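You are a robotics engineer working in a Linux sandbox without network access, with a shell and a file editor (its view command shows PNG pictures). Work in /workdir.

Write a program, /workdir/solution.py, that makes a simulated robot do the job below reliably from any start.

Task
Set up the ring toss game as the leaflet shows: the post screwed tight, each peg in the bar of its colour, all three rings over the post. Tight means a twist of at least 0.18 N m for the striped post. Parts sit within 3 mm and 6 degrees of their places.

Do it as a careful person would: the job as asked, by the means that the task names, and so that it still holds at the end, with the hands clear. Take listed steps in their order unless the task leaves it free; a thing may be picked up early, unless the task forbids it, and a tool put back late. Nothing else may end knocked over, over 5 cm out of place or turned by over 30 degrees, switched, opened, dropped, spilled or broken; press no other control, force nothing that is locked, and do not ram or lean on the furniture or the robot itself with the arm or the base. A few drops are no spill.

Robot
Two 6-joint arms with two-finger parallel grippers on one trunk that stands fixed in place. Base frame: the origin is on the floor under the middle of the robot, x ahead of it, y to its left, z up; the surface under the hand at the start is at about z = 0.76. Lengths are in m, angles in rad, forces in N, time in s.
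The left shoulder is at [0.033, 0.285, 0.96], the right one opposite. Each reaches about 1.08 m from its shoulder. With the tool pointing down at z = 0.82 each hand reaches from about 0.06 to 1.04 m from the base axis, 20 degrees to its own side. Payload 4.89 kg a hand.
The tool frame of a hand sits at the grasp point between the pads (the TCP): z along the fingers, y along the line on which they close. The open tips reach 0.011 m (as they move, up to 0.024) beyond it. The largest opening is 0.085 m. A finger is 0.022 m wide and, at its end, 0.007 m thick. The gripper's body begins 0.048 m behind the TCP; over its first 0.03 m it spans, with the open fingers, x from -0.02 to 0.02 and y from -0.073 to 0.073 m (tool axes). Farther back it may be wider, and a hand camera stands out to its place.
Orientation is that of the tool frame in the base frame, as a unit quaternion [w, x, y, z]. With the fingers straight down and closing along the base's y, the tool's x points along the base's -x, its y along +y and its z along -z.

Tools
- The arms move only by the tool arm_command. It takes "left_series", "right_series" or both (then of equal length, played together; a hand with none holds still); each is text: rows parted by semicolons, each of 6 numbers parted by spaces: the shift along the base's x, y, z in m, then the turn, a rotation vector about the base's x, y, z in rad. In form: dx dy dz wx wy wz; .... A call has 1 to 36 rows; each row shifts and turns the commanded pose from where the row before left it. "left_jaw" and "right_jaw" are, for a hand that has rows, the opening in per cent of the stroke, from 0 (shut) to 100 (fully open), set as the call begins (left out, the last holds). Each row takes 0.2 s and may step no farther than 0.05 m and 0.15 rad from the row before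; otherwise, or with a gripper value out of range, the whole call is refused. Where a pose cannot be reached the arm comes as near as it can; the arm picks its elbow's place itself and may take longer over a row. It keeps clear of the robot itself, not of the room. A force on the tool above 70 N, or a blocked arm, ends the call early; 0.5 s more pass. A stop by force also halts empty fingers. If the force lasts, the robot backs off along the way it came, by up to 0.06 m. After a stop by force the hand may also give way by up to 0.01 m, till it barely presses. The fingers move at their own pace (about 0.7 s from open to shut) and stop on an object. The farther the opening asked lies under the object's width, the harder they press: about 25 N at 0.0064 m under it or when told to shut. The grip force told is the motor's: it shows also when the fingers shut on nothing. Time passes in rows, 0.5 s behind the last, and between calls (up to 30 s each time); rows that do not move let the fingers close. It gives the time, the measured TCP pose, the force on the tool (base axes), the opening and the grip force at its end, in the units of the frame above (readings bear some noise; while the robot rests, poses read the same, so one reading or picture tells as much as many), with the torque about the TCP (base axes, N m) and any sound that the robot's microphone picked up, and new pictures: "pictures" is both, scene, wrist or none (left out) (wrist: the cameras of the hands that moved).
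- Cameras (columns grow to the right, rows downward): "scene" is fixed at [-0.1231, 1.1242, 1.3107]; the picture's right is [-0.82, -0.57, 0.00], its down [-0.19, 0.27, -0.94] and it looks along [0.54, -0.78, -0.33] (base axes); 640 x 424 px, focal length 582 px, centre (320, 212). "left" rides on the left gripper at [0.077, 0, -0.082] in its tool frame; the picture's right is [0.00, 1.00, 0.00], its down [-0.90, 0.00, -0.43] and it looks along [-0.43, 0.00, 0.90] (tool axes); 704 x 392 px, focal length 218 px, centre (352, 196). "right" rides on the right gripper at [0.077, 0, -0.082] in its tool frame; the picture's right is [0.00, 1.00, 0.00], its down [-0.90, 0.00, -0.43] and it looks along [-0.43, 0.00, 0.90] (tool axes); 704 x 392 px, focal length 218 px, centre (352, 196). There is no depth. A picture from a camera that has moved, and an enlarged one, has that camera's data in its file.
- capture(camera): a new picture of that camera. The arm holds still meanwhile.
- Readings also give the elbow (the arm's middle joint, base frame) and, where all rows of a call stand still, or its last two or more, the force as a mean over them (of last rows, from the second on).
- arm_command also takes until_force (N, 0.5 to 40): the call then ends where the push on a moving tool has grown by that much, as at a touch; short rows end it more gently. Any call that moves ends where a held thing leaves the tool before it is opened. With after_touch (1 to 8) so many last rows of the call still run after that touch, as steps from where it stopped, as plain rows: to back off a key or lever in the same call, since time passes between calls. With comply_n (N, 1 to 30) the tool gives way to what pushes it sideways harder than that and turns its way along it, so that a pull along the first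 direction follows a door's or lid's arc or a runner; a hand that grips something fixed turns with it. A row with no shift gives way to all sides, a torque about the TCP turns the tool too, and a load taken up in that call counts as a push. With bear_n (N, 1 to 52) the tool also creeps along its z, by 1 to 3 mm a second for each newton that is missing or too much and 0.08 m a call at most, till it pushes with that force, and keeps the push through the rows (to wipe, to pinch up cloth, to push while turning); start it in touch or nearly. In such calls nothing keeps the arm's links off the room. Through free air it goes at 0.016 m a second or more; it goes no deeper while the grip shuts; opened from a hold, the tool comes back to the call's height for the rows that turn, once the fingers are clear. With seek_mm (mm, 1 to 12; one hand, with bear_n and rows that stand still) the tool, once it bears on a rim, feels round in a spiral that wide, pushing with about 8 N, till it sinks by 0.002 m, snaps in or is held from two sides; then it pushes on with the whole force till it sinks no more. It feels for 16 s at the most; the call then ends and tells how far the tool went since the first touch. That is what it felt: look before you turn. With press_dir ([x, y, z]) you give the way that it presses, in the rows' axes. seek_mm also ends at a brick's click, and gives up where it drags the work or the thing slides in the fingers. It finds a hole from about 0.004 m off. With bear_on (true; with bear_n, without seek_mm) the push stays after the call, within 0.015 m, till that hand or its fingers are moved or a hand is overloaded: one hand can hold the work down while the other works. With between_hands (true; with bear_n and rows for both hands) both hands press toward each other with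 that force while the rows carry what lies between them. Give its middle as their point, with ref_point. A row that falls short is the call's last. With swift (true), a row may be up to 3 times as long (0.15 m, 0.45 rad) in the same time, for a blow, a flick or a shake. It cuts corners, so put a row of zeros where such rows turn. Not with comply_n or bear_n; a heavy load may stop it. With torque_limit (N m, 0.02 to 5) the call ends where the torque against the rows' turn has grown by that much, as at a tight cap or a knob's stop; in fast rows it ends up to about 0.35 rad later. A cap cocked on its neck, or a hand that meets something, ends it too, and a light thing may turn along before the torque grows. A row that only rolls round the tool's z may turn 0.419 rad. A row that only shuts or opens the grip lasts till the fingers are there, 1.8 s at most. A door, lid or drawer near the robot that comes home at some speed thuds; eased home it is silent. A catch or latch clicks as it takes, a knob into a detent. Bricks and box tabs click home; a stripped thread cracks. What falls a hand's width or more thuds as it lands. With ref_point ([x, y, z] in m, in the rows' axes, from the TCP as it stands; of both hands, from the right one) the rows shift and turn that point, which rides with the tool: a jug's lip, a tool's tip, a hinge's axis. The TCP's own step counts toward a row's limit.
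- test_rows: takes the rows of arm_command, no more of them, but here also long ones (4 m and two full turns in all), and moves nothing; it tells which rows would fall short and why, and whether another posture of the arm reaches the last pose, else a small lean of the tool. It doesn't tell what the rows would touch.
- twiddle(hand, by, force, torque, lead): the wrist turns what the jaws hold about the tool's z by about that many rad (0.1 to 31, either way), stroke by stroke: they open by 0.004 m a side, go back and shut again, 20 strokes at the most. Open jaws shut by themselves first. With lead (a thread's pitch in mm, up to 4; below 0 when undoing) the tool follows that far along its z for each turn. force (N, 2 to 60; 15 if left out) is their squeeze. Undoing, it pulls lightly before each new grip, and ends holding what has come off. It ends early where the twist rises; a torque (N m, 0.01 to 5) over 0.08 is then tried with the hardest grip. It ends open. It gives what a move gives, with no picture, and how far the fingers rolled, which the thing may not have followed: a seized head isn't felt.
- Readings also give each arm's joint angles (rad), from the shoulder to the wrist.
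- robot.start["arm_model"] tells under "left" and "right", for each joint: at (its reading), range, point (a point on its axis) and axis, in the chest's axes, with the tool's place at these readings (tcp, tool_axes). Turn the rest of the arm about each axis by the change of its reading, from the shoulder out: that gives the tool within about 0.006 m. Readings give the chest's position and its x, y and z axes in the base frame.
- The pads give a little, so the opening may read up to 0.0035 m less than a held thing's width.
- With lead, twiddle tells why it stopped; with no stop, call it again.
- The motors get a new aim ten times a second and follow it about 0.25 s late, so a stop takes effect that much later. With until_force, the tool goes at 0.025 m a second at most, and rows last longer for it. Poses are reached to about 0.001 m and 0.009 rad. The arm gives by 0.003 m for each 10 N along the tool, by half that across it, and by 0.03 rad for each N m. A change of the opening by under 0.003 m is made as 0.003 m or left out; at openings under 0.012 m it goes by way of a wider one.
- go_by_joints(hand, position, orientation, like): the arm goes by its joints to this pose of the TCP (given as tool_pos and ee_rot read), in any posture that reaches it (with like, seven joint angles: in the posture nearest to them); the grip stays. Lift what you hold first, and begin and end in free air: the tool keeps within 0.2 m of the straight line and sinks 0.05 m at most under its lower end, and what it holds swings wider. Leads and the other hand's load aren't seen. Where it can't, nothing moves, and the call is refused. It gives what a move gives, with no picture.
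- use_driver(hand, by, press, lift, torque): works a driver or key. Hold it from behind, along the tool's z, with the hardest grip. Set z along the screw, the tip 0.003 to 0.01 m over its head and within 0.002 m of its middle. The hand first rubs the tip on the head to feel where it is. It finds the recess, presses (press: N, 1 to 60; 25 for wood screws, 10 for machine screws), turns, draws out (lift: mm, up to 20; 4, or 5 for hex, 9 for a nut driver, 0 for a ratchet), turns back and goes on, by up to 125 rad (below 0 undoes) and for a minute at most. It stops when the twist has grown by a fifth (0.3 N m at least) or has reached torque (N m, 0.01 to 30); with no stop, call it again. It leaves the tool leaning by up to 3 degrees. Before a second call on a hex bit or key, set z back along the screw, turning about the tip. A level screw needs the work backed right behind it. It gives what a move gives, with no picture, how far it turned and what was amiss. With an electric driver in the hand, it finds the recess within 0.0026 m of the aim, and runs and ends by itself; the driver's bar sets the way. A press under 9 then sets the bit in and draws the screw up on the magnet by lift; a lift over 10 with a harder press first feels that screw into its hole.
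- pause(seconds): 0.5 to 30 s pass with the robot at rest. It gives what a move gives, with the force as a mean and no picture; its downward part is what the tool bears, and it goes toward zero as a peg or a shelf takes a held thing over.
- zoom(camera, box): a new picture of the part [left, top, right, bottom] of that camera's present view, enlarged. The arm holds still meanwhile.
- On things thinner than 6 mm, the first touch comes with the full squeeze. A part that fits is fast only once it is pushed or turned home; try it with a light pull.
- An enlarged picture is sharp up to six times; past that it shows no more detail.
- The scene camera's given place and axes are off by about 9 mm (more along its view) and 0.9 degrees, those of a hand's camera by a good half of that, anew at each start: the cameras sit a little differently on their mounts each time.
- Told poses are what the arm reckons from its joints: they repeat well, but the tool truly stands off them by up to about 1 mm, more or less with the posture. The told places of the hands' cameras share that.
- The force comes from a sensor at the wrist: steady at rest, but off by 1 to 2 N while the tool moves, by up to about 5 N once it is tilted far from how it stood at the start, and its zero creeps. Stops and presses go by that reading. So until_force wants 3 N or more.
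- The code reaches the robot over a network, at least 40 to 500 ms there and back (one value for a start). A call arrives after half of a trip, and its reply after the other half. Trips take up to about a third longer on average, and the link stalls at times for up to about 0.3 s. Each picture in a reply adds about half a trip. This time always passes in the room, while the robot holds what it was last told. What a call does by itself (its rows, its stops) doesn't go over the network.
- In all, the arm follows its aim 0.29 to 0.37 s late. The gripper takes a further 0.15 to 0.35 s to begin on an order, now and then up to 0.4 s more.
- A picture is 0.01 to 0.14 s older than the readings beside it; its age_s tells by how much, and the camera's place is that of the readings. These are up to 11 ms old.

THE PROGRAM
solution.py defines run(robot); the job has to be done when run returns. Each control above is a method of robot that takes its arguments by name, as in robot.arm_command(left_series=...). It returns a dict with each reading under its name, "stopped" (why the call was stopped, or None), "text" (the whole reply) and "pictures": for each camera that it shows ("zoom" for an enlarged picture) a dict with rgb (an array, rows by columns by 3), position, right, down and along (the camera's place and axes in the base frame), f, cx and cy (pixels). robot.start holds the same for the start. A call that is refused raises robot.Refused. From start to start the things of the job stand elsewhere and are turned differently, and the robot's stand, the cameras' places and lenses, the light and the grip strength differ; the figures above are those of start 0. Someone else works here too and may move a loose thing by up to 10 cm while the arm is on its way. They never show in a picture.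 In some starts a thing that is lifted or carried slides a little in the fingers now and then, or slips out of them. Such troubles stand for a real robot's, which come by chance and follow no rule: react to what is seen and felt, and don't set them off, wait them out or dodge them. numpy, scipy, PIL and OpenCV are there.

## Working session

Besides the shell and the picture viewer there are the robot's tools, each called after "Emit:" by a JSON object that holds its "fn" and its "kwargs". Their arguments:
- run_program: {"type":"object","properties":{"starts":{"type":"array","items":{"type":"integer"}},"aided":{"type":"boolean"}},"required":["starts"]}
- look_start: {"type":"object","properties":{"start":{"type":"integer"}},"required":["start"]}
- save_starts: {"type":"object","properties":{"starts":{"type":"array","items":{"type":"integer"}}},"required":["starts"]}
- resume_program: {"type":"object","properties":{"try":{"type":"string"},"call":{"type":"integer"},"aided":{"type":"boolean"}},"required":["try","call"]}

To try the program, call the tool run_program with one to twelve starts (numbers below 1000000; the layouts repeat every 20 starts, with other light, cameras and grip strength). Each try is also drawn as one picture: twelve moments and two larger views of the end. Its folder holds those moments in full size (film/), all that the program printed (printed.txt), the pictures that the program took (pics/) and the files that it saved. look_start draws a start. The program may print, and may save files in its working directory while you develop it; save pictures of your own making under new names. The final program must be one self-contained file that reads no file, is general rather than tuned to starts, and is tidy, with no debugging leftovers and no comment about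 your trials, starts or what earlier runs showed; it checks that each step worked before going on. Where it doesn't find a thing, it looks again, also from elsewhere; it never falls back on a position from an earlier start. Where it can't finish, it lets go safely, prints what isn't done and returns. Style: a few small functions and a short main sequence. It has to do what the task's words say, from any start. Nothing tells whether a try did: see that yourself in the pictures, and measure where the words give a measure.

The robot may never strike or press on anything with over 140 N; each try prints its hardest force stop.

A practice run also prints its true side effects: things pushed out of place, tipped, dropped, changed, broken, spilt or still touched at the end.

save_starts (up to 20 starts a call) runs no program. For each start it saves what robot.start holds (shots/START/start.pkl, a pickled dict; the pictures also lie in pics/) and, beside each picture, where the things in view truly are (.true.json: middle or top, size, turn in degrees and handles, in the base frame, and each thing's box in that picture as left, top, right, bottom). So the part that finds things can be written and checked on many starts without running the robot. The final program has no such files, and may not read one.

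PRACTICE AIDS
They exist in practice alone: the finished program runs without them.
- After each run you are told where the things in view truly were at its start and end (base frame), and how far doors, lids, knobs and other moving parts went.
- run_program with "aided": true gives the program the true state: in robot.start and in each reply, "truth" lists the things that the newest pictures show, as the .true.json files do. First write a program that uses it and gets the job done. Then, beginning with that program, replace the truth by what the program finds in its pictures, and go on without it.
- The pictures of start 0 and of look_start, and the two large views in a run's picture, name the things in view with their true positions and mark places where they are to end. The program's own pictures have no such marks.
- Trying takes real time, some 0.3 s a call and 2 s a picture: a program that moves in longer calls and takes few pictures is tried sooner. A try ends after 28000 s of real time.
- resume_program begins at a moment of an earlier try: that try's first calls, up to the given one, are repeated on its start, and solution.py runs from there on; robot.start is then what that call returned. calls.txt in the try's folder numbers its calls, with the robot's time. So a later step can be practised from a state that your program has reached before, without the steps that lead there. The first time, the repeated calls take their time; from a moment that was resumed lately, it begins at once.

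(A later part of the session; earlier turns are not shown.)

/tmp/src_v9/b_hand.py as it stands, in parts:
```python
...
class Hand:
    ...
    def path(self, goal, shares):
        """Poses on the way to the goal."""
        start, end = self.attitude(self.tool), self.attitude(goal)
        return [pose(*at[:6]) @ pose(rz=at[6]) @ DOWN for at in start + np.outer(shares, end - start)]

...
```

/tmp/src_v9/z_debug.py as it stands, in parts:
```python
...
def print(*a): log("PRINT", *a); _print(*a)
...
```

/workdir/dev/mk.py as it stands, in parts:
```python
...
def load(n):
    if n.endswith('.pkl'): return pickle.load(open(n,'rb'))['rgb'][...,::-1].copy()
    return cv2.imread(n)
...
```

```bash
cd /workdir; cmp solution.py /tmp/final_v9.py && echo same; wc -l solution.py; ls runs | grep '^041'; for s in 5612 5855 6094 6324 5246; do echo "== $s"; cat runs/041_start$s/printed.txt | head -40; done
```

```text
same
1101 solution.py
041_start5005
041_start5123
041_start5246
041_start5369
041_start5490
041_start5612
041_start5733
041_start5855
041_start5978
041_start6094
041_start6201
041_start6324
== 5612
A step failed: something is in the left hand's way.
The game is set up.
== 5855
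A step failed: the ring slipped out of the fingers.
A step failed: something is in the left hand's way.
The game is set up.
== 6094
A step failed: something is in the left hand's way.
The game is set up.
== 6324
A step failed: something is in the left hand's way.
The game is set up.
== 5246
A step failed: the ring slipped out of the fingers.
The game is set up.
```

```bash
cd /workdir; cat src/c_job.py
```

```text
# ---------------------------------------------------------------- the job

ROUGH = np.array([0.01, 0.01, 0.01, 0.1, 0.1, 0.1])
LEVEL = np.array([0.005, 0.005, 0.005, 0.002, 0.002, 0.05])
ON_TABLE = np.array([0.01, 0.01, 0.001, 0.002, 0.002, 0.05])
IN_FINGERS = np.array([0.001, 0.0005, 0.002, 0.003, 0.01, 0.003])
MOUNT = np.array([0.005, 0.005, 0.01, 0.01, 0.01, 0.01])
SEEN, GLIMPSED = 0.5, 0.35
FEELS = [{}, {"seek_mm": 2}, {"seek_mm": 2}, {"seek_mm": 5}]


def refine(shape, guess, views):
    """Fits a part whose pose is roughly known; one that stands nearly level is taken to stand level."""
    T, support = fit(shape, guess, views, ROUGH / 2, 0.006)
    return fit(shape, level(T, heading(T)), views, LEVEL, 0.003) if tilt(T) < 0.05 else (T, support)


def detect(shape, views, lies, low, high):
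    """The poses between low and high (x, y) in which the views show this shape, the surest first."""
    guesses = [guess for view in views for guess in candidates(shape, view, lies, low, high, 8)]
    fits = [fit(shape, guess, views, ROUGH, 0.006) for guess in guesses]
    return [T for T, support in sorted(fits, key=lambda f: -f[1]) if support > SEEN]


class Job:
    """The two hands and what they know of the table.

    cross is the yellow bar with all that is built into it, and built lists those parts. placed is a part that has
    been put in but not checked yet. fixed holds points on the rack and on the things at the back of the table.
    The parts lie between x = front and x = back, to both sides of site, where the yellow bar was first seen.
    """

    def __init__(self, robot):
        self.troubles = Trouble, robot.Refused
        self.left, self.right = self.hands = Hand(robot, "left"), Hand(robot, "right")
        self.busy, self.cross, self.placed, self.loose, self.built = self.left, None, None, [], []
        self.fixed, self.front, self.back, self.site, self.under_way = np.zeros((0, 3)), 0.3, 1.0, None, False

    # ------------------------------------------------------------ getting about

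    def obstacles(self, without=None):
        points = [part.points for part in [self.cross, *self.loose] if part is not without]
        if self.placed not in (None, without):
            points.append(apply(self.cross.T, self.placed.points))
        return np.concatenate([self.fixed, *points])

    def travel(self, hand, goal, jaw=None):
        """Goes up as far as is needed to clear everything, over to the goal and down to it."""
        def clear(tool):
            cargo = hand.load and box_gap(hand.load.shape.box, tool @ hand.held, obstacles) < 0.02
            return not cargo and hand.clearance(tool, max(hand.width, jaw or 0), obstacles) > 0.012

        obstacles, way = self.obstacles(), hand.path(goal, np.linspace(0, 1, 20))
        for floor in min(hand.tool[2, 3], goal[2, 3]) + np.arange(0, 0.25, 0.015):
            if all(clear(raised(tool, max(floor - tool[2, 3], 0))) for tool in way):
                break
        if goal[2, 3] < TABLE + 0.17:
            floor = max(floor, min(hand.tool[2, 3], goal[2, 3] + 0.04))
        if floor > hand.tool[2, 3] + 0.002:
            hand.rise(floor - hand.tool[2, 3])
        hand.go(raised(goal, max(floor - goal[2, 3], 0)), jaw)
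        if floor > goal[2, 3] + 0.002:
            hand.reach(goal)

    def park(self, hand):
        x, y, _ = self.cross.T[:3, 3]
        rest = hand.over(x - 0.12, y + 0.45 * hand.sign, 0.3)
        if distance(hand.tool, rest) > 0.1:
            self.travel(hand, rest)

    def other(self, hand):
        return self.right if hand is self.left else self.left

    def use(self, hand):
        """Makes this the working hand and takes the other one out of its way."""
        self.park(self.other(hand))
        self.busy = hand
        return hand

    def hand_for(self, y):
        """The hand for work at this y."""
        side = y - self.cross.T[1, 3]
        return self.use(self.busy if abs(side) < 0.13 else self.left if side > 0 else self.right)

    # ------------------------------------------------------------ finding and measuring

    def find_cross(self, hand, shape, T):
        """Looks from several places for the cross, as far as it is built, round the pose T."""
        hand.rise(max(TABLE + 0.24 - hand.tool[2, 3], 0))
        lies = [pose(z=TABLE + BAR_HEIGHT, rz=heading(T) - np.pi / 2) @ turn for turn in turns(45, np.pi)]
        for shift in ((0, 0), (0.1, 0), (0, 0.12), (-0.1, 0), (0, -0.12)):
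            hand.go(hand.over(*T[:2, 3] + shift, 0.3))
            for found in detect(shape, [hand.look()], lies, (self.front, -0.4), (self.back, 0.4)):
                return pose(*found[:2, 3], TABLE + BAR_HEIGHT, rz=heading(found))
        raise Trouble("the yellow bar is not to be seen")

    def calibrate(self, hand):
        """Finds how the camera sits on the hand, from views of the yellow bar with the hand turned."""
        views, T = [], self.cross.T
        for height, yaw in ((0.22, 0), (0.18, hand.sign), (0.18, -hand.sign), (0.11, 0)):
            self.travel(hand, hand.over(*T[:2, 3], height, yaw))
            views.append(hand.look(self.cross.points))
        for reach in (0.015, 0.004):
            T, support = fit(YELLOW_BAR, T, views, np.r_[ON_TABLE, MOUNT], reach)
        if support < 0.7 or fit(YELLOW_BAR, T, views[-1:], ON_TABLE)[1] < SEEN:
            self.cross.T = self.find_cross(hand, YELLOW_BAR, T)
            raise Trouble("the views of the yellow bar do not agree")
        self.cross.T, hand.mount = T, inv(views[0].told) @ views[0].camera

    def see_cross(self, hand, views):
        """Measures the cross again; if it has gone from its place, looks for it and starts the step anew."""
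        T, support = fit(self.cross.shape, self.cross.T, views, ON_TABLE, 0.006)
        if support < self.cross.shape.least:
            self.cross.T = self.find_cross(hand, self.cross.shape, self.cross.T)
            raise Trouble("the cross was not where it had been")
        self.cross.T = T

    def lacks(self, shape):
        """Whether a part of this shape is not accounted for."""
        return sum(part.shape is shape for part in [*self.loose, *self.built, self.placed] if part) < shape.count

    def note(self, part):
        """Takes a part for a loose one, unless it is known already."""
        known = [other.middle for other in self.loose]
        known += [apply(self.cross.T, other.middle) for other in [*self.built, self.placed] if other]
        if self.lacks(part.shape) and all(norm(part.middle - middle) > 0.016 for middle in known):
            self.loose.append(part)

    def survey(self, y):
        """Notes the loose parts on the stretch of table round this y; once the job is under way, also fallen ones."""
        hand, views = self.hand_for(y), []
        for dx, dy in ((-0.2, -0.05), (-0.15, 0.05)):
            self.travel(hand, hand.over(self.back + dx, y + dy, 0.25), OPEN)
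            views.append(hand.look())
        self.loose = [part for part in self.loose if abs(part.middle[1] - y) > 0.2]
        for fallen, shape in product(range(1 + self.under_way), (RED_BAR, POST, RING, YELLOW_PEG, RED_PEG)):
            lies, back = (shape.lies, self.back + 0.06) if fallen else (shape.stands, self.back)
            if self.lacks(shape):
                for T in detect(shape, views, lies, (self.front, y - 0.25), (back, y + 0.25)):
                    self.note(Part(shape, T))

    def get_ready(self):
        """Finds the yellow bar, sets both cameras right on it and looks over the table."""
        if not self.cross:
            ahead = pose(self.left.tool[0, 3] + 0.08, 0.05)
            self.cross = Part(YELLOW_BAR, self.find_cross(self.left, YELLOW_BAR, ahead))
            self.site = self.cross.T[:2, 3]
            self.front, self.back = self.site[0] + [-0.2, 0.14]
            ys, zs = np.mgrid[-0.8:0.8:0.025, 0:0.28:0.025].reshape(2, -1)
            self.fixed = np.c_[self.back + 0.55 * zs, ys, TABLE + zs]
        for hand in self.hands:
            self.calibrate(self.use(hand))
        for side in (-1, 1):
            self.survey(self.site[1] + 0.32 * side)
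        rack = np.mgrid[-0.016:0.017:0.008, -0.04:0.041:0.008, 0:1].reshape(3, -1).T
        pegs = [part for part in self.loose if part.shape in (YELLOW_PEG, RED_PEG)]
        self.fixed = np.concatenate([self.fixed] + [rack + peg.T[:3, 3] for peg in pegs])
        self.under_way = True

    def find(self, target):
        """The loose part that is nearest to this place and fits it; if none is known, looks over the table for one."""
        place = apply(self.cross.T, target.middle)
        stretches = [self.site[1] + dy for dy in (-0.45, -0.15, 0.15, 0.45)]
        stretches.sort(key=lambda y: abs(y - self.busy.tool[1, 3]))
        while not (parts := [part for part in self.loose if part.shape is target.shape]):
            if not stretches:
                raise Trouble(f"no {target.shape.name} is to be seen")
            self.survey(stretches.pop(0))
        return min(parts, key=lambda part: norm(part.middle - place))

    def see_part(self, hand, part, views):
        """Measures a loose part again with one more view; if it is not there any more, forgets it."""
        views.append(hand.look(part.points))
        T, _ = refine(part.shape, part.T, views)
        if fit(part.shape, T, views[-1:], ROUGH / 10, 0.0015)[1] < part.shape.least:
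            self.loose.remove(part)
            raise Trouble(f"the {part.shape.name} was not where it had been")
        part.T = T

    def see_load(self, hand, view):
        """Measures how the part sits in the fingers; it may have slid or swung in them."""
        guesses = [raised(hand.tool @ hand.taken, -0.006 * k) for k in (0, -1, 1, 2, 3)]
        axes = pose(rz=heading(hand.tool @ ACROSS)) @ ACROSS
        guesses += [pose(*0.005 * k * axes[:3, 0]) @ guesses[0] for k in (-1, 1)]
        guesses += [hand.tool @ pose(ry=0.12 * k) @ hand.taken for k in (-2, -1, 1, 2)]
        fits = [fit(hand.load.shape, guess, [view], IN_FINGERS, 0.004, axes) for guess in guesses]
        T, support = max(fits, key=lambda f: f[1] + 0.06 * (f is fits[0]))
        if support > GLIMPSED:
            hand.held = inv(hand.tool) @ T

    def inspect(self, part):
        """Looks from two sides at the part just placed, and gives its pose on the cross."""
        place, views = apply(self.cross.T, part.T[:3, 3]), []
        hand = self.hand_for(place[1])
        points = np.r_[apply(self.cross.T, part.points), self.cross.points]
        for yaw in (0.7, -0.7):
            self.travel(hand, hand.over(*place[:2], 0.19, yaw))
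            views.append(hand.look(points[norm(points[:, :2] - place[:2], axis=1) < 0.1]))
        self.see_cross(hand, views)
        guesses = [self.cross.T @ part.T]
        if part.shape is RING:
            lies = [pose(z=place[2]) @ turn for turn in turns(18, np.pi / 2)]
            for view in views:
                guesses += candidates(RING, view, lies, place[:2] - 0.018, place[:2] + 0.018, 2)
        T, support = max((refine(part.shape, guess, views) for guess in guesses), key=lambda f: f[1])
        if support < GLIMPSED:
            self.placed = None
            raise Trouble(f"the {part.shape.name} is not in its place")
        return inv(self.cross.T) @ T

    def accept(self, part):
        self.cross.shape, self.placed = self.cross.shape.joined(part.shape, part.T), None
        self.built.append(part)

    def check(self, part):
        """Makes sure that a part sits in its place; if it does not, it counts as loose again."""
        T = self.inspect(part)
        if distance(T, part.T) > 0.0025 or tilt(T) > 0.08:
            self.placed = None
            self.loose.append(Part(part.shape, self.cross.T @ T))
            raise Trouble(f"the {part.shape.name} does not sit well")
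        self.accept(part)

    # ------------------------------------------------------------ taking and setting down

    def spun(self, hand, shape, T, held):
        """The place T, turned about its axis as suits the hand best, and the merit of that.

        A ring's place is also set aside towards the gripper, which needs that room to pass down the post.
        """
        aside = pose(*0.009 * (shape is RING) * unit(apply(inv(held), [0, 0, -0.035]) * [1, 1, 0]))
        tools, obstacles = [T @ turn @ aside @ inv(held) for turn in turns(shape.spins)], self.obstacles()
        apart = norm(obstacles[:, :2] - apply(T, shape.middle)[:2], axis=1) > 0.065
        tool, merit = hand.best(tools, shape.opening, obstacles[apart])
        return tool @ held, merit

    def choose_grip(self, hand, part, T):
        """The grip, in the part's frame, that serves best both to take it and to set it down at T, and its merit.

        A grip far off the part's middle counts for less, as the part's weight twists it.
        """
        options = []
        for group in grips(part):
            tool, merit = hand.best(group, part.shape.opening, self.obstacles(part))
            merit -= 0.6 * max(norm(tool[:2, 3] - part.middle[:2]) - 0.039, 0)
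            options.append((inv(part.T) @ tool, merit + self.spun(hand, part.shape, T, inv(tool) @ part.T)[1]))
        return max(options, key=lambda option: option[1])

    def take(self, hand, part, grip, views):
        self.travel(hand, raised(part.T @ grip, 0.07))
        self.see_part(hand, part, views)
        hand.reach(part.T @ grip)
        self.see_part(hand, part, views)
        hand.stay(0)
        self.loose.remove(part)
        if abs(hand.width - part.shape.grip) > 0.004:
            raise Trouble(f"the fingers missed the {part.shape.name}")
        hand.load = part
        hand.held = hand.taken = inv(hand.tool) @ part.T

    def put_down(self, hand, T):
        """Sets the held part down at T, as a loose part."""
        part = Part(hand.load.shape, T)
        hand.rise(0.03)
        self.travel(hand, raised(T @ inv(hand.held), 0.025))
        hand.go(raised(hand.tool, -0.028), until_force=TOUCH)
        hand.let_go(part.shape.opening)
        self.loose.append(part)
        hand.rise(0.06)

    def lay_anew(self, hand, part, place, views):
        """Lays a fallen peg or post between two arms of the cross, pointing so that it can be gripped for its place."""
        shape = part.shape
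        lie = pose(z=shape.grip / 2 - BAR_HEIGHT, ry=np.pi / 2) @ pose(z=-shape.box[0, 0, 2])
        spots = [self.cross.T @ turn @ pose(0.036, 0.036, rz=yaw) @ lie for turn in turns(4) for yaw in (0.4, 0.8, 1.2)]
        options = [(spot, *self.choose_grip(hand, part, spot), self.choose_grip(hand, Part(shape, spot), place)[1])
                   for spot in spots]
        spot, grip, _, _ = max(options, key=lambda option: sum(option[2:]))
        self.take(hand, part, grip, views)
        self.put_down(hand, self.spun(hand, shape, spot, hand.held)[0])

    def tip_bar(self, hand, bar):
        """Looks at both faces of the red bar on its side, and tips it onto its foot with the fingertips."""
        views, yaw = [], (heading(bar.T) + np.pi / 2) % np.pi - np.pi / 2
        self.loose.remove(bar)
        for side in (-0.08, 0.08):
            self.travel(hand, hand.over(*apply(pose(*bar.middle, rz=yaw), [0, side, 0])[:2], 0.18, yaw), 0.025)
            views.append(hand.look(bar.points))
        guesses = [bar.T @ pose(along) @ rolled(k) for along in np.linspace(-0.03, 0.03, 9) for k in range(4)]
        T, support = max((refine(RED_BAR, guess, views) for guess in guesses), key=lambda f: f[1])
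        if support < 0.65 or abs(T[2, 2]) > 0.5:
            raise Trouble("the red bar lies in no way to be tipped onto its foot")
        edge = pose(*apply(T, RED_BAR.middle), rz=np.arctan2(T[1, 2], T[0, 2])) @ pose(-BAR_HEIGHT / 2, 0, -0.018)
        start = edge @ pose(BAR_HEIGHT + 0.006, 0, 0.028)
        tips = [pose(ry=lean) @ pose(0.011, 0, 0.024) @ DOWN @ turn for lean in (0, 0.3) for turn in turns(2)]
        tool, _ = hand.best([start @ tip for tip in tips], 0.025, self.obstacles())
        self.travel(hand, raised(tool, 0.02))
        hand.reach(tool)
        for angle in np.linspace(0, 1.25, 5):
            hand.reach(pose(*apply(edge @ pose(ry=-angle), [BAR_HEIGHT, 0, 0.028]) - start[:3, 3]) @ tool)
        hand.rise(0.05)

    def fetch(self, target, laid_anew=False):
        """Grips a loose part for this place, unless a hand has one already. Gives the hand that holds it."""
        if self.busy.load:
            return self.busy
        part, place, views = self.find(target), self.cross.T @ target.T, []
        hand = self.hand_for(part.middle[1])
        if part.fallen and part.shape is RED_BAR:
            self.tip_bar(hand, part)
            raise Trouble("the red bar had fallen over")
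        self.travel(hand, hand.over(*part.middle[:2], part.middle[2] - TABLE + 0.17), part.shape.opening)
        self.see_part(hand, part, views)
        grip, merit = self.choose_grip(hand, part, place)
        if part.fallen and merit < -0.015 and not laid_anew:
            self.lay_anew(hand, part, place, views)
            return self.fetch(target, laid_anew=True)
        self.take(hand, part, grip, views)
        return hand

    def line_up(self, hand, target, height):
        """Brings the held part this high over its place on the cross. Gives the tool pose that seats it."""
        def seat():
            return self.cross.T @ place @ inv(hand.held)

        place = inv(self.cross.T) @ self.spun(hand, target.shape, self.cross.T @ target.T, hand.held)[0]
        hand.rise(0.04)
        self.travel(hand, raised(seat(), height + 0.018))
        for _ in range(5):
            view = hand.look()
            self.see_cross(hand, [view])
            self.see_load(hand, view)
            error = between(hand.tool, raised(seat(), height))
            if norm(error[:2]) < 0.0006 and abs(error[2]) < 0.003 and norm(error[3:]) < 0.01:
                break
            hand.go(raised(seat(), height))
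        return seat()

    def insert(self, hand, target, height, short, feels):
        """Brings the held part from this height to at most this short of its seat, feeling its way off an edge."""
        off = apply(inv(self.cross.T @ target.T), (hand.tool @ hand.held)[:3, 3])
        if norm(off[:2]) < 0.002 and off[2] < short:
            return
        seat = self.line_up(hand, target, height)
        hand.go(raised(seat, -0.002), until_force=TOUCH)
        for feel in feels:
            if hand.tool[2, 3] > seat[2, 3] + short:
                hand.stay(bear_n=10, press_dir=[0, 0, -1], **feel)
        if hand.tool[2, 3] > seat[2, 3] + short:
            raise Trouble(f"the {target.shape.name} does not go down into its place")

    def release(self, hand, part):
        hand.let_go(part.shape.opening)
        self.placed = part
        hand.rise(0.05)

    def hold_cross(self, hand, tools):
        """Grips the cross in the best of these tool poses."""
        grip = inv(self.cross.T) @ hand.best(tools, 0.055, self.obstacles(self.cross))[0]
        for height in (0.1, 0.04):
            self.travel(hand, raised(self.cross.T @ grip, height), 0.055)
            self.see_cross(hand, [hand.look()])
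        hand.reach(self.cross.T @ grip)
        hand.stay(0)
        if abs(hand.width - RED_BAR.grip) > 0.004:
            raise Trouble("the fingers missed the cross")

    def bring_back(self):
        """Slides the yellow bar back to its site, where there is room for the cross."""
        self.put_back()
        hand = self.hand_for(self.cross.T[1, 3])
        self.hold_cross(hand, grips(Part(RED_BAR, self.cross.T))[0])
        shift = pose(*self.site - self.cross.T[:2, 3])
        hand.reach(raised(shift @ hand.tool, 0.002))
        self.cross.T = shift @ self.cross.T
        hand.let_go(0.055)
        hand.rise(0.1)
        self.see_cross(hand, [hand.look()])

    def push_ring(self, ring, further):
        """Pushes a ring with the fingertips, till the post stands in its middle."""
        options, obstacles, (x, y) = [], self.obstacles(ring), ring.T[:2, 3]
        tips = pose(0.0426 - further, 0, ring.T[2, 3] + 0.002, ry=0.3) @ pose(0.011, 0, 0.024) @ DOWN
        for hand, askew in product(self.hands, np.linspace(-1, 1, 9)):
            side = pose(rz=np.arctan2(y, x) + askew)
            tools = [self.cross.T @ side @ tips @ turn for turn in turns(2)]
            tool, merit = hand.best(tools, 0.025, obstacles)
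            options.append((merit - 0.015 * abs(askew) + 0.01 * (hand is self.busy), hand, side, tool))
        _, hand, side, tool = max(options, key=lambda option: option[0])
        end = inv(self.cross.T) @ tool
        start = pose(*side[:3, 0] * (np.hypot(x, y) + further + 0.007)) @ end
        self.use(hand)
        self.travel(hand, raised(self.cross.T @ start, 0.03), 0.025)
        self.see_cross(hand, [hand.look()])
        hand.reach(self.cross.T @ start)
        hand.go(self.cross.T @ end, until_force=TOUCH)
        hand.go(raised(self.cross.T @ start, 0.005))

    # ------------------------------------------------------------ the leaflet's steps

    def lay_bar(self, bar):
        if not self.placed:
            if norm(self.cross.T[:2, 3] - self.site) > 0.022:
                self.bring_back()
            hand = self.fetch(bar)
            self.insert(hand, bar, 0.03, 0.003, FEELS)
            self.release(hand, bar)
        self.check(bar)

    def screw_post(self, post):
        if not self.placed:
            hand = self.fetch(post)
            helper = self.other(hand)
            self.hold_cross(helper, [T for T in steadying_grips(self.cross.T) if T[0, 2] > 0 > T[1, 2] * helper.sign])
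            self.insert(hand, post, STUD + 0.007, STUD - 0.002, FEELS)
            if norm(hand.held[:2, 3]) > 0.003 or tilt(hand.held @ DOWN) > 0.035:
                hand.let_go(POST.opening)
                raise Trouble("the post has to be gripped anew, along its axis")
            if not hand.screw():
                raise Trouble("the post does not come tight")
            self.placed = post
            hand.rise(0.07)
            helper.let_go(0.055)
            helper.rise(0.05)
        self.check(post)

    def set_peg(self, peg):
        if not self.placed:
            hand = self.fetch(peg)
            self.insert(hand, peg, TENON + 0.007, TENON - 0.006, FEELS)
            hand.stay(bear_n=13, press_dir=[0, 0, -1])
            self.release(hand, peg)
        self.check(peg)

    def hang_ring(self, ring):
        if not self.placed:
            ring.T = pose(z=ring.T[2, 3])
            if not self.busy.load and distance(self.find(ring).T, self.cross.T @ ring.T) < 0.02:
                self.loose.remove(self.find(ring))
                self.placed = ring
            else:
                hand = self.fetch(ring)
                self.insert(hand, ring, POST_HEIGHT + 0.02 - ring.T[2, 3], 0.011, [])
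                hand.let_go(0.025)
                self.placed = ring
                hand.go(hand.tool @ pose(z=-0.03))
        for pushes in range(5):
            T = self.inspect(ring)
            ring.T = pose(*T[:2, 3], ring.T[2, 3], rz=heading(T))
            if norm(T[:2, 3]) < 0.0012 + 0.0002 * pushes:
                return self.accept(ring)
            self.push_ring(ring, 0.0003 * pushes)
        raise Trouble("the ring does not come to the middle")

    # ------------------------------------------------------------ when a step fails, and at the end

    def free_hands(self):
        for hand in self.hands:
            if not hand.load and hand.tool[2, 3] < TABLE + 0.15:
                hand.let_go(min(hand.width + 0.015, OPEN))
                hand.rise(0.06)

    def put_back(self):
        """Sets a held part down where it was taken from."""
        if self.busy.load:
            self.put_down(self.busy, self.busy.load.T)

    def look_again(self):
        """Looks over the table where the working hand is, and at the cross."""
        if not self.busy.load:
            self.survey(self.busy.tool[1, 3])
        self.travel(self.busy, self.busy.over(*self.cross.T[:2, 3], 0.24))
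        self.see_cross(self.busy, [self.busy.look()])

    def attempt(self, step, *arguments):
        """Does a step; after trouble frees the hands, looks again and repeats it. Tells whether it is done."""
            try:
                self.free_hands()
                if tried in (3, 6, 9):
                    self.put_back()
                if tried and self.under_way:
                    self.look_again()
                step(*arguments)
                return True
            except self.troubles as trouble:
                print(f"A step failed: {trouble}.")
        return False

    def finish(self):
        """Puts back what is still held and takes the hands clear."""
        self.under_way = False
        self.put_back()
        for hand in self.hands if self.cross else ():
            self.park(hand)


def leaflet(job):
    """The steps in the leaflet's order, each with the part's place on the cross."""
    steps = [(job.lay_bar, Part(RED_BAR, ACROSS)), (job.screw_post, Part(POST, pose()))]
    steps += [(job.set_peg, Part(shape, arm @ pose(along)))
              for shape, arm in ((YELLOW_PEG, pose()), (RED_PEG, ACROSS)) for along in (-HOLE_AT, HOLE_AT)]
    return steps + [(job.hang_ring, Part(RING, pose(z=(k + 0.5) * RING_HEIGHT))) for k in range(3)]


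def run(robot):
    job = Job(robot)
    steps = leaflet(job)
    if job.attempt(job.get_ready):
        while steps and job.attempt(*steps[0]):
            del steps[0]
    job.attempt(job.finish)
    print("Not in place: " + ", ".join(part.shape.name for _, part in steps) if steps else "The game is set up.")
```

```bash
cd /workdir; cat src/b_hand.py | sed -n 1,260p; ls runs/041_start5855; ls runs/041_start5855/pics | wc -l
```

```text
# ---------------------------------------------------------------- hands

CAMERA = pose(0.077, 0, -0.0812, ry=-0.4446) @ pose(rz=np.pi / 2)
ARM_LENGTH, WRIST_OFFSET, WRIST_LINK, TOOL_LENGTH = 0.817, 0.1333, 0.1, 0.242
OPEN, TOUCH = 0.085, 5


class Trouble(Exception):
    """A step did not work out."""


def box_gap(boxes, frame, points):
    """The least distance from the points to boxes that ride with this frame; below 0 where one is inside."""
    beyond = np.abs(apply(inv(frame), points)[:, None] - boxes.mean(1)) - (boxes[:, 1] - boxes[:, 0]) / 2
    return np.min(norm(np.maximum(beyond, 0), axis=2) + np.minimum(beyond.max(2), 0), initial=1.0)


class Hand:
    """One arm with its gripper and camera. Its tool pose is kept in the frame of its pictures.

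    load is the part in its fingers, held that part's pose in the tool, and taken the same as it was gripped.
    """

    def __init__(self, robot, side):
        self.robot, self.side, self.sign = robot, side, 1 if side == "left" else -1
        self.shoulder = np.add(robot.start["chest position"], robot.start["arm_model"][side]["point"][0])
        self.lens, self.mount, self.bias = robot.start["pictures"][side], np.eye(4), np.zeros(6)
        self.load = self.taken = self.held = None
        self.read(robot.start)

    def read(self, reply):
        w, *xyz = reply[self.side + "_ee_rot"]
        self.reading = pose(*reply[self.side + "_tool_pos"], *Rotation.from_quat([*xyz, w]).as_rotvec())
        self.tool, self.width = nudged(self.reading, self.bias), reply[self.side + "_width"]
        return reply["stopped"]

    def posture(self, tool):
        """For a tool pose: the places of the wrist's joints, the last one's turn, and the arm's stretch (up to 1)."""
        wrist = apply(tool, [0, 0, -TOOL_LENGTH]) - self.shoulder
        bearing = np.arctan2(wrist[1], wrist[0]) + self.sign * np.arcsin(WRIST_OFFSET / norm(wrist[:2]))
        across = pose(rz=bearing)[:3, 1]
        link = unit(np.cross(tool[:3, 2], across))
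        joints = np.cumsum([wrist, -WRIST_LINK * link, self.sign * WRIST_OFFSET * across], 0)
        return joints + self.shoulder, np.arctan2(*-link @ tool[:3, 1::-1]), norm(joints[2]) / ARM_LENGTH

    def attitude(self, tool):
        """A tool pose as its place, its lean from straight down (a rotation vector) and its yaw as the wrist winds."""
        lean = unit(np.cross([0, 0, -1], tool[:3, 2])) * tilt(tool @ DOWN)
        yaw = heading(pose(0, 0, 0, *-lean) @ tool @ DOWN)
        return np.r_[tool[:3, 3], lean, yaw + 2 * np.pi * np.rint((self.posture(tool)[1] - yaw) / (2 * np.pi))]

    def over(self, x, y, height, yaw=0.0):
        """The pose this high over the table with the fingers down, or as near to that as the arm reaches."""
        tool = pose(x, y, TABLE + height, rz=yaw) @ DOWN
        while self.posture(tool)[2] > 0.97:
            tool[:2, 3] += 0.01 * (self.shoulder[:2] - tool[:2, 3])
        return tool

    def clearance(self, tool, opening, obstacles):
        """How far the gripper and the wrist stay off the obstacles and the boards."""
        boxes, joints = gripper_boxes(opening), self.posture(tool)[0]
        lowest = min(np.min(boxes[8:] * tool[2, :3], 1).sum(1).min() + tool[2, 3], joints[:, 2].min() - 0.07)
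        near = obstacles[norm(obstacles - apply(tool, [0, 0, -0.1]), axis=1) < 0.16]
        return min(box_gap(boxes, tool, near), cdist(joints, obstacles).min() - 0.07, lowest - BOARD)

    def merit(self, tool, opening, obstacles):
        """How well a tool pose suits: room round and above it, easy reach, little turn, and little lean, outward."""
        gap = min(self.clearance(raised(tool, height), opening, obstacles) for height in (0, 0.03, 0.06))
        _, roll, stretch = self.posture(raised(tool, TABLE + 0.22 - tool[2, 3]))
        outward = tool[:2, 2] @ [0.4, -0.9 * self.sign]
        ease = 0.006 * outward - 0.01 * tilt(tool @ DOWN) - 0.002 * abs(heading(tool @ DOWN))
        return min(gap, 0.015) + ease - max(stretch - 0.97, 0) - (abs(roll) > 2.8) - (stretch > 0.99)

    def best(self, tools, opening, obstacles):
        """The tool pose that suits best, and its merit."""
        return max(((tool, self.merit(tool, opening, obstacles)) for tool in tools), key=lambda option: option[1])

    def path(self, goal, shares):
        """Poses on the way to the goal."""
        start, end = self.attitude(self.tool), self.attitude(goal)
        return [pose(*at[:6]) @ pose(rz=at[6]) @ DOWN for at in start + np.outer(shares, end - start)]

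    def play(self, rows, jaw=None, **options):
        """Runs the rows, with the jaw's opening in m. Tells why they were stopped, if they were."""
        options[self.side + "_series"] = "; ".join(" ".join(f"{v:.5f}" for v in row) for row in rows)
        if jaw is not None:
            options[self.side + "_jaw"] = float(100 * jaw / OPEN)
        stopped = self.read(self.robot.arm_command(**options))
        if self.load and (self.width < self.load.shape.grip - 0.006 or "left the" in (stopped or "")):
            lost, self.load = self.load, None
            raise Trouble(f"the {lost.shape.name} slipped out of the fingers")
        return stopped

    def stay(self, jaw=None, **options):
        return self.play(np.zeros((4, 6)), jaw, **options)

    def go(self, goal, jaw=None, **options):
        """Eases the tool to the goal. With until_force it tells whether it touched; any other stop is trouble."""
        for _ in range(2):
            poses = self.path(goal, np.linspace(0, 1, 11))
            pace = 10 * norm(np.reshape([*map(between, poses, poses[1:])], (-1, 2, 3)), axis=2) / [0.035, 0.13]
            poses = self.path(goal, (1 - np.cos(np.linspace(0, np.pi, int(3 + np.pi / 2 * pace.max())))) / 2)
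            rows = [*map(between, poses, poses[1:]), np.zeros(6)]
            for k in range(0, len(rows), 36):
                stopped = self.play(rows[k:k + 36], jaw, **options)
                if stopped and options:
                    return True
                if stopped:
                    raise Trouble(f"the {self.side} arm was {stopped}")
            if distance(self.tool, goal) < 0.004:
                return False
        raise Trouble(f"the {self.side} hand does not get where it should")

    def reach(self, goal):
        """Goes gently to a pose close to things."""
        if self.go(goal, until_force=TOUCH) and distance(self.tool, goal) > 0.003:
            raise Trouble(f"something is in the {self.side} hand's way")

    def rise(self, height):
        self.go(raised(self.tool, height))

    def let_go(self, jaw):
        self.load = None
        self.stay(jaw)

    def screw(self):
        """Screws on what the fingers hold and lets go of it. Tells whether it came tight."""
        self.load = None
        for _ in range(5):
            stopped = self.read(self.robot.twiddle(hand=self.side, by=20, force=20, torque=TIGHT, lead=PITCH))
            if stopped:
                return "torque" in stopped
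        return False

    def look(self, points=None):
        """A new view, enlarged round the points if there are any."""
        middle = np.array([self.lens["cx"], self.lens["cy"]])
        centre, half = middle, middle
        if points is not None:
            local = apply(inv(self.tool @ CAMERA @ self.mount), points)
            depth = np.maximum(local[:, 2:], 0.02)
            pixels, margin = self.lens["f"] * local[:, :2] / depth + middle, self.lens["f"] * 0.015 / depth
            low, high = np.clip([(pixels - margin).min(0), (pixels + margin).max(0)], 0, 2 * middle)
            half = middle * np.clip(((high - low) / 2 / middle).max(), 0.25, 1)
            centre = np.clip((low + high) / 2, half, 2 * middle - half)
        box = np.rint(np.r_[centre - half, centre + half]).astype(int).tolist()
        picture = self.robot.zoom(camera=self.side, box=box)["pictures"]["zoom"]
        self.tool = camera_pose(picture) @ inv(CAMERA)
        self.bias = between(self.reading, self.tool)
        return View(picture, self.mount, self.tool, self.width, self.load and self.load.shape, self.held)


# ---------------------------------------------------------------- parts and the ways to grip them


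class Part:
    """A part with its pose: in the base frame while it is loose, in the cross's frame once it is built in."""

    def __init__(self, shape, T):
        self.shape, self.T = shape, T

    @property
    def points(self):
        return apply(self.T, self.shape.points)

    @property
    def middle(self):
        return apply(self.T, self.shape.middle)

    @property
    def fallen(self):
        """Whether it has fallen over; a ring has no wrong side."""
        return self.shape is not RING and tilt(self.T) > 0.6


def grips(part):
    """The tool poses in which the part can be taken, in groups that differ only by a turn about the part's axis."""
    T, shape = part.T, part.shape
    if part.fallen:
        flat = pose(*part.middle, rz=np.arctan2(T[1, 2], T[0, 2])) @ pose(z=0.028 - shape.grip / 2)
        return [[flat @ pose(0.015 * np.sign(lean), ry=lean) @ turn @ DOWN]
                for lean in (0.95, 0.6, 0, -0.6) for turn in turns(2)]
    if shape is RING:
        ways = [pose(-0.0088, side * RING_RADIUS, 0.0175, ry=-np.pi / 4) @ pose(rz=np.pi) for side in (-1, 1)]
    elif shape is RED_BAR:
        ways = [pose(along, 0, 0.003) for along in (0.036, 0.049, 0.062)]
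    elif shape is POST:
        ways = [pose(z=0.09)]
    else:
        ways = [pose(z=0.04, ry=-lean) for lean in (0, 0.3, 0.6)]
    groups = [[T @ turn @ way @ DOWN for turn in turns(shape.spins)] for way in ways]
    return [[tool for tool in group if tool[2, 3] > np.mean(group, 0)[2, 3] - 0.0015] for group in groups]


def steadying_grips(cross):
    """The tool poses that hold one arm of the cross, leaning away from the post."""
    return [cross @ turn @ pose(-along, 0, 0.0065, ry=-lean) @ DOWN
            for turn in turns(4) for along, lean in ((0.125, 0.45), (0.125, 0.3), (0.11, 0.35))]
calls.txt
film
film.png
pics
printed.txt
solution.py
220
```

```bash
cd /workdir; for s in 5612 5855 6094 6324; do echo "== $s"; wc -l runs/041_start$s/calls.txt; grep -n -i -E "stop|touch|force" runs/041_start$s/calls.txt | cut -c1-200 | head -5; done; head -5 runs/041_start5612/calls.txt | cut -c1-300; ls dev
```

```text
== 5612
327 runs/041_start5612/calls.txt
== 5855
346 runs/041_start5855/calls.txt
== 6094
327 runs/041_start6094/calls.txt
== 6324
322 runs/041_start6324/calls.txt
1 1.5 s arm_command
2 4.7 s arm_command
3 5.0 s zoom
4 16.0 s arm_command
5 18.8 s arm_command
a.png
b.png
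build.sh
draw.py
drop.py
drop_peg.py
drop_post.py
geo.py
hand1.py
lab.py
lib0.py
m0.png
m1.png
m2.png
m3.png
m4.png
mk.py
mont.py
o0.txt
o1.txt
plan.py
refit.py
state.py
sum.py
t1.py
t2.py
t3.py
t4.py
t5.py
t5rms.py
t6.py
t7.py
t8.py
t9.py
verify.py
vis.py
x1.py
x2.py
```

```bash
cd /workdir; cat dev/mont.py; ls runs/041_start5612/pics | head -8; for s in 5612 5855 6094 6324; do echo "== $s"; python3 - <<E
import json,glob,os
import numpy as np
fs=sorted(glob.glob('runs/041_start$s/pics/*.json'))
out=[]
for f in fs:
    d=json.load(open(f))
    p=d.get('position')
    out.append((os.path.basename(f)[:3],np.round(p,2).tolist() if p else None))
print(' '.join(f"{a}:{b[0]},{b[1]},{b[2]}" for a,b in out if b))
E
done
```

```text
import pickle,sys,cv2,numpy as np
for g in range(5):
    rows=[]
    for s in range(g*4,g*4+4):
        d=pickle.load(open(f'shots/{s}/start.pkl','rb'))['pictures']
        r=[]
        for c in ('scene','left','right'):
            im=d[c]['rgb']; im=cv2.resize(im,(int(im.shape[1]*392/im.shape[0]),392)); r.append(im)
        r=np.hstack(r).copy(); cv2.putText(r,str(s),(5,30),0,1,(255,255,0),2)
        rows.append(r)
    w=min(r.shape[1] for r in rows)
    cv2.imwrite(f'dev/m{g}.png',np.vstack([r[:,:w] for r in rows])[...,::-1])
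000_left.json
000_left.png
000_right.json
000_right.png
000_scene.json
000_scene.png
003_zoom.json
003_zoom.png
== 5612
000:0.48,0.22,1.16 000:0.6,-0.3,1.14 000:0.19,1.21,1.24 003:0.56,0.05,1.14 008:0.68,0.05,1.06 011:0.71,-0.01,1.02 014:0.71,0.12,1.02 018:0.68,0.05,0.95 023:0.69,0.05,1.06 025:0.72,0.12,1.02 028:0.72,-0.01,1.02 032:0.69,0.06,0.95 035:0.62,-0.32,1.09 037:0.67,-0.22,1.09 041:0.62,0.32,1.09 044:0.67,0.42,1.09 047:0.69,0.37,1.03 051:0.73,0.4,0.94 053:0.73,0.4,0.88 061:0.74,0.02,0.92 064:0.74,0.03,0.9 074:0.71,0.0,1.03 077:0.7,0.1,1.03 079:0.62,0.3,1.08 083:0.62,0.3,1.01 085:0.62,0.3,0.94 090:0.62,-0.11,0.94 093:0.62,-0.11,0.88 099:0.69,0.05,0.99 101:0.69,0.05,0.97 116:0.71,0.01,1.03 119:0.71,0.11,1.03 122:0.6,-0.24,1.07 125:0.61,-0.29,0.98 127:0.62,-0.29,0.91 134:0.6,0.14,0.95 136:0.6,0.14,0.93 138:0.6,0.14,0.93 140:0.6,0.14,0.93 149:0.62,0.09,1.03 151:0.62,0.19,1.03 154:0.59,-0.31,1.07 157:0.63,-0.4,0.96 159:0.63,-0.4,0.88 164:0.76,-0.03,0.92 167:0.76,-0.04,0.9 176:0.78,-0.09,1.03 178:0.78,0.01,1.03 180:0.61,-0.18,1.07 184:0.61,-0.18,0.98 186:0.61,-0.18,0.91 191:0.61,-0.04,0.95 193:0.61,-0.04,0.93 195:0.61,-0.04,0.93 205:0.62,-0.09,1.03 207:0.62,0.01,1.03 209:0.58,-0.37,1.07 213:0.55,-0.37,0.92 215:0.55,-0.37,0.85 221:0.75,0.12,0.89 223:0.75,0.12,0.87 233:0.7,0.03,1.03 235:0.71,0.13,1.03 237:0.71,-0.18,1.03 240:0.76,-0.2,0.98 243:0.76,-0.21,0.91 248:0.74,0.02,1.07 250:0.74,0.02,1.05 256:0.71,0.01,1.03 259:0.71,0.11,1.03 262:0.71,-0.11,0.9 268:0.71,-0.0,1.03 270:0.71,0.1,1.03 274:0.75,0.44,1.03 277:0.79,0.46,0.98 282:0.62,0.4,1.09 284:0.67,0.5,1.09 286:0.69,0.05,1.08 289:0.67,0.44,1.03 292:0.71,0.46,0.98 294:0.71,0.46,0.91 299:0.74,0.09,1.07 301:0.74,0.1,1.05 308:0.71,0.0,1.03 310:0.71,0.1,1.03 313:0.73,0.22,0.91 319:0.71,0.01,1.03 321:0.71,0.11,1.03 325:0.71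,-0.38,1.03 328:0.82,-0.39,0.98 330:0.82,-0.39,0.91 335:0.81,0.04,1.07 337:0.81,0.04,1.05 344:0.71,0.01,1.03 346:0.71,0.1,1.03 349:0.78,0.03,0.98 355:0.72,-0.0,1.03 357:0.72,0.1,1.03 361:0.78,0.07,0.98 368:0.71,0.01,1.03 370:0.71,0.11,1.03
== 5855
000:0.47,0.11,1.12 000:0.48,-0.37,1.09 000:0.18,1.13,1.24 003:0.55,0.05,1.14 007:0.58,-0.02,1.06 010:0.62,-0.08,1.02 013:0.62,0.04,1.02 017:0.58,-0.02,0.95 022:0.58,-0.02,1.06 024:0.62,0.04,1.02 027:0.61,-0.09,1.02 031:0.58,-0.02,0.95 033:0.52,-0.39,1.09 036:0.57,-0.29,1.09 040:0.52,0.25,1.09 043:0.57,0.35,1.09 046:0.57,0.27,1.03 050:0.62,0.31,0.95 052:0.62,0.31,0.87 060:0.63,-0.05,0.91 063:0.63,-0.05,0.9 069:0.6,-0.07,1.03 072:0.6,0.03,1.03 074:0.5,0.21,1.08 078:0.5,0.21,1.01 080:0.5,0.21,0.94 085:0.5,-0.18,0.94 088:0.5,-0.18,0.88 094:0.58,-0.02,0.99 097:0.58,-0.02,0.97 110:0.6,-0.07,1.03 113:0.6,0.03,1.03 116:0.49,-0.35,1.07 119:0.51,-0.41,0.98 122:0.51,-0.41,0.91 128:0.49,0.07,0.94 130:0.49,0.07,0.93 139:0.51,0.02,1.03 141:0.51,0.12,1.03 143:0.49,-0.42,1.07 147:0.51,-0.36,0.98 149:0.51,-0.36,0.91 154:0.67,-0.11,0.94 156:0.67,-0.11,0.93 158:0.67,-0.11,0.93 160:0.67,-0.11,0.93 163:0.67,-0.11,0.93 174:0.69,-0.16,1.03 177:0.69,-0.06,1.03 179:0.49,-0.29,1.07 182:0.48,-0.29,0.98 184:0.48,-0.29,0.91 189:0.49,-0.11,0.94 191:0.49,-0.11,0.93 193:0.49,-0.11,0.93 196:0.49,-0.11,0.93 205:0.51,-0.16,1.03 207:0.51,-0.06,1.03 209:0.49,-0.48,1.07 213:0.49,-0.48,0.98 215:0.49,-0.48,0.91 220:0.67,0.06,0.95 222:0.67,0.06,0.93 233:0.69,0.01,1.03 235:0.69,0.11,1.03 237:0.64,-0.26,1.03 240:0.68,-0.28,0.98 243:0.68,-0.28,0.91 248:0.52,-0.33,1.09 250:0.57,-0.23,1.09 252:0.58,-0.02,1.08 254:0.63,-0.27,1.03 257:0.67,-0.28,0.98 260:0.67,-0.28,0.91 265:0.63,-0.06,1.07 267:0.63,-0.06,1.05 273:0.6,-0.07,1.03 276:0.6,0.02,1.03 279:0.58,-0.18,0.9 285:0.59,-0.08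,1.03 287:0.59,0.02,1.03 291:0.64,0.35,1.03 294:0.68,0.36,0.98 299:0.52,0.31,1.09 301:0.57,0.41,1.09 303:0.58,-0.03,1.08 305:0.55,0.33,1.03 309:0.59,0.34,0.98 311:0.59,0.34,0.91 316:0.63,0.02,1.07 318:0.63,0.02,1.05 324:0.6,-0.08,1.03 327:0.6,0.02,1.03 330:0.62,0.15,0.91 336:0.6,-0.07,1.03 338:0.6,0.03,1.03 341:0.6,-0.4,1.03 345:0.72,-0.41,0.98 347:0.72,-0.41,0.91 352:0.7,-0.04,1.07 354:0.7,-0.04,1.05 356:0.7,-0.04,1.05 362:0.6,-0.07,1.03 365:0.6,0.03,1.03 368:0.68,-0.04,0.98 374:0.6,-0.08,1.03 376:0.6,0.02,1.03 379:0.49,-0.07,0.93 385:0.59,-0.08,1.03 388:0.59,0.02,1.03
== 6094
000:0.62,0.3,1.14 000:0.43,-0.24,1.16 000:0.1,0.78,1.27 004:0.7,0.05,1.14 008:0.66,0.08,1.06 011:0.7,0.02,1.02 014:0.7,0.15,1.02 018:0.66,0.08,0.95 023:0.66,0.08,1.06 025:0.7,0.15,1.02 028:0.7,0.02,1.02 032:0.67,0.08,0.95 035:0.6,-0.29,1.09 037:0.66,-0.19,1.09 041:0.6,0.35,1.09 044:0.65,0.45,1.09 047:0.67,0.41,1.03 051:0.72,0.44,0.94 053:0.72,0.44,0.88 061:0.71,0.05,0.91 064:0.72,0.05,0.9 072:0.68,0.03,1.03 075:0.69,0.13,1.03 078:0.6,0.34,1.08 081:0.6,0.34,1.01 084:0.6,0.34,0.94 089:0.58,-0.07,0.94 092:0.58,-0.07,0.88 098:0.67,0.08,0.99 100:0.67,0.08,0.97 115:0.68,0.03,1.03 118:0.69,0.13,1.03 121:0.57,-0.21,1.07 124:0.6,-0.15,0.98 127:0.6,-0.15,0.91 133:0.58,0.18,0.94 135:0.58,0.18,0.93 137:0.58,0.18,0.93 146:0.6,0.13,1.03 148:0.6,0.23,1.03 151:0.57,-0.27,1.07 154:0.61,-0.36,0.95 156:0.61,-0.36,0.88 161:0.73,-0.02,0.92 164:0.73,-0.02,0.9 166:0.73,-0.02,0.9 168:0.73,-0.02,0.9 177:0.76,-0.07,1.03 180:0.76,0.03,1.03 182:0.58,-0.14,1.07 185:0.58,-0.14,0.98 187:0.58,-0.14,0.91 192:0.57,0.0,0.94 194:0.57,-0.0,0.93 204:0.59,-0.05,1.03 206:0.59,0.05,1.03 208:0.57,-0.34,1.07 212:0.58,-0.43,0.92 214:0.58,-0.42,0.85 220:0.73,0.16,0.89 222:0.73,0.16,0.87 231:0.69,0.05,1.03 233:0.69,0.15,1.03 235:0.66,-0.14,1.03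 238:0.78,-0.15,0.98 241:0.78,-0.15,0.91 246:0.77,0.04,1.07 248:0.77,0.05,1.05 256:0.68,0.03,1.03 258:0.68,0.13,1.03 261:0.75,0.06,0.94 267:0.69,0.02,1.03 270:0.69,0.12,1.03 273:0.74,0.48,1.03 276:0.78,0.49,0.98 281:0.6,0.44,1.09 283:0.66,0.54,1.09 286:0.67,0.08,1.08 288:0.69,0.46,1.03 291:0.73,0.48,0.98 293:0.73,0.48,0.91 298:0.72,0.12,1.07 301:0.72,0.12,1.05 307:0.69,0.03,1.03 309:0.69,0.13,1.03 312:0.73,0.26,0.91 319:0.68,0.04,1.03 321:0.69,0.14,1.03 324:0.7,-0.34,1.03 327:0.82,-0.35,0.98 329:0.82,-0.35,0.91 334:0.79,0.07,1.07 337:0.79,0.07,1.05 339:0.79,0.07,1.05 345:0.68,0.03,1.03 347:0.68,0.13,1.03 350:0.76,0.06,0.98 357:0.69,0.02,1.03 359:0.69,0.13,1.03 362:0.75,0.06,0.98 368:0.68,0.03,1.03 370:0.69,0.13,1.03
== 6324
000:0.59,0.18,1.1 000:0.43,-0.32,1.11 000:0.45,0.88,1.15 003:0.67,0.05,1.14 007:0.7,0.03,1.06 010:0.73,-0.03,1.02 013:0.74,0.1,1.02 017:0.7,0.03,0.95 022:0.7,0.02,1.06 024:0.73,0.09,1.02 027:0.73,-0.04,1.02 031:0.7,0.02,0.95 034:0.64,-0.34,1.09 036:0.69,-0.24,1.09 040:0.64,0.3,1.09 043:0.69,0.4,1.09 046:0.68,0.31,1.03 050:0.73,0.34,0.94 052:0.73,0.34,0.88 060:0.75,-0.0,0.92 063:0.75,-0.0,0.9 065:0.75,-0.0,0.9 071:0.72,-0.03,1.03 074:0.72,0.07,1.03 076:0.62,0.24,1.08 080:0.61,0.24,1.01 082:0.61,0.24,0.94 087:0.61,-0.12,0.94 090:0.61,-0.12,0.88 096:0.7,0.02,0.99 099:0.7,0.02,0.97 112:0.72,-0.03,1.03 115:0.72,0.07,1.03 118:0.59,-0.27,1.07 121:0.62,-0.32,0.98 124:0.62,-0.32,0.91 130:0.62,0.12,0.95 132:0.62,0.12,0.93 141:0.64,0.07,1.03 143:0.64,0.17,1.03 145:0.6,-0.34,1.07 149:0.62,-0.42,0.95 151:0.63,-0.42,0.88 156:0.77,-0.07,0.92 159:0.76,-0.07,0.9 167:0.79,-0.12,1.03 169:0.79,-0.02,1.03 171:0.59,-0.21,1.07 175:0.59,-0.21,0.98 177:0.59,-0.21,0.91 182:0.61,-0.06,0.95 184:0.61,-0.05,0.93 194:0.62,-0.11,1.03 196:0.62,-0.01,1.03 198:0.6,-0.4,1.07 201:0.63,-0.5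,0.92 204:0.63,-0.5,0.85 210:0.76,0.1,0.89 212:0.76,0.1,0.87 214:0.76,0.1,0.87 224:0.73,0.0,1.03 226:0.73,0.1,1.03 228:0.72,-0.27,1.03 231:0.76,-0.29,0.98 233:0.76,-0.29,0.91 239:0.75,-0.01,1.07 241:0.75,-0.01,1.05 247:0.72,-0.02,1.03 250:0.72,0.08,1.03 253:0.73,-0.14,0.9 259:0.72,-0.03,1.03 261:0.72,0.07,1.03 265:0.74,0.39,1.03 268:0.79,0.41,0.98 273:0.64,0.35,1.09 275:0.69,0.45,1.09 277:0.7,0.02,1.08 280:0.68,0.38,1.03 283:0.72,0.4,0.98 285:0.72,0.4,0.91 290:0.76,0.07,1.07 292:0.76,0.06,1.05 299:0.72,-0.03,1.03 301:0.72,0.07,1.03 304:0.76,0.2,0.92 310:0.72,-0.02,1.03 312:0.72,0.08,1.03 316:0.7,-0.4,1.03 319:0.81,-0.41,0.98 321:0.81,-0.41,0.91 326:0.82,0.01,1.07 328:0.82,0.01,1.05 330:0.82,0.01,1.05 337:0.72,-0.02,1.03 339:0.72,0.07,1.03 342:0.79,-0.0,0.98 348:0.73,-0.03,1.03 350:0.73,0.07,1.03 355:0.79,0.04,0.98 361:0.72,-0.02,1.03 363:0.72,0.08,1.03
```

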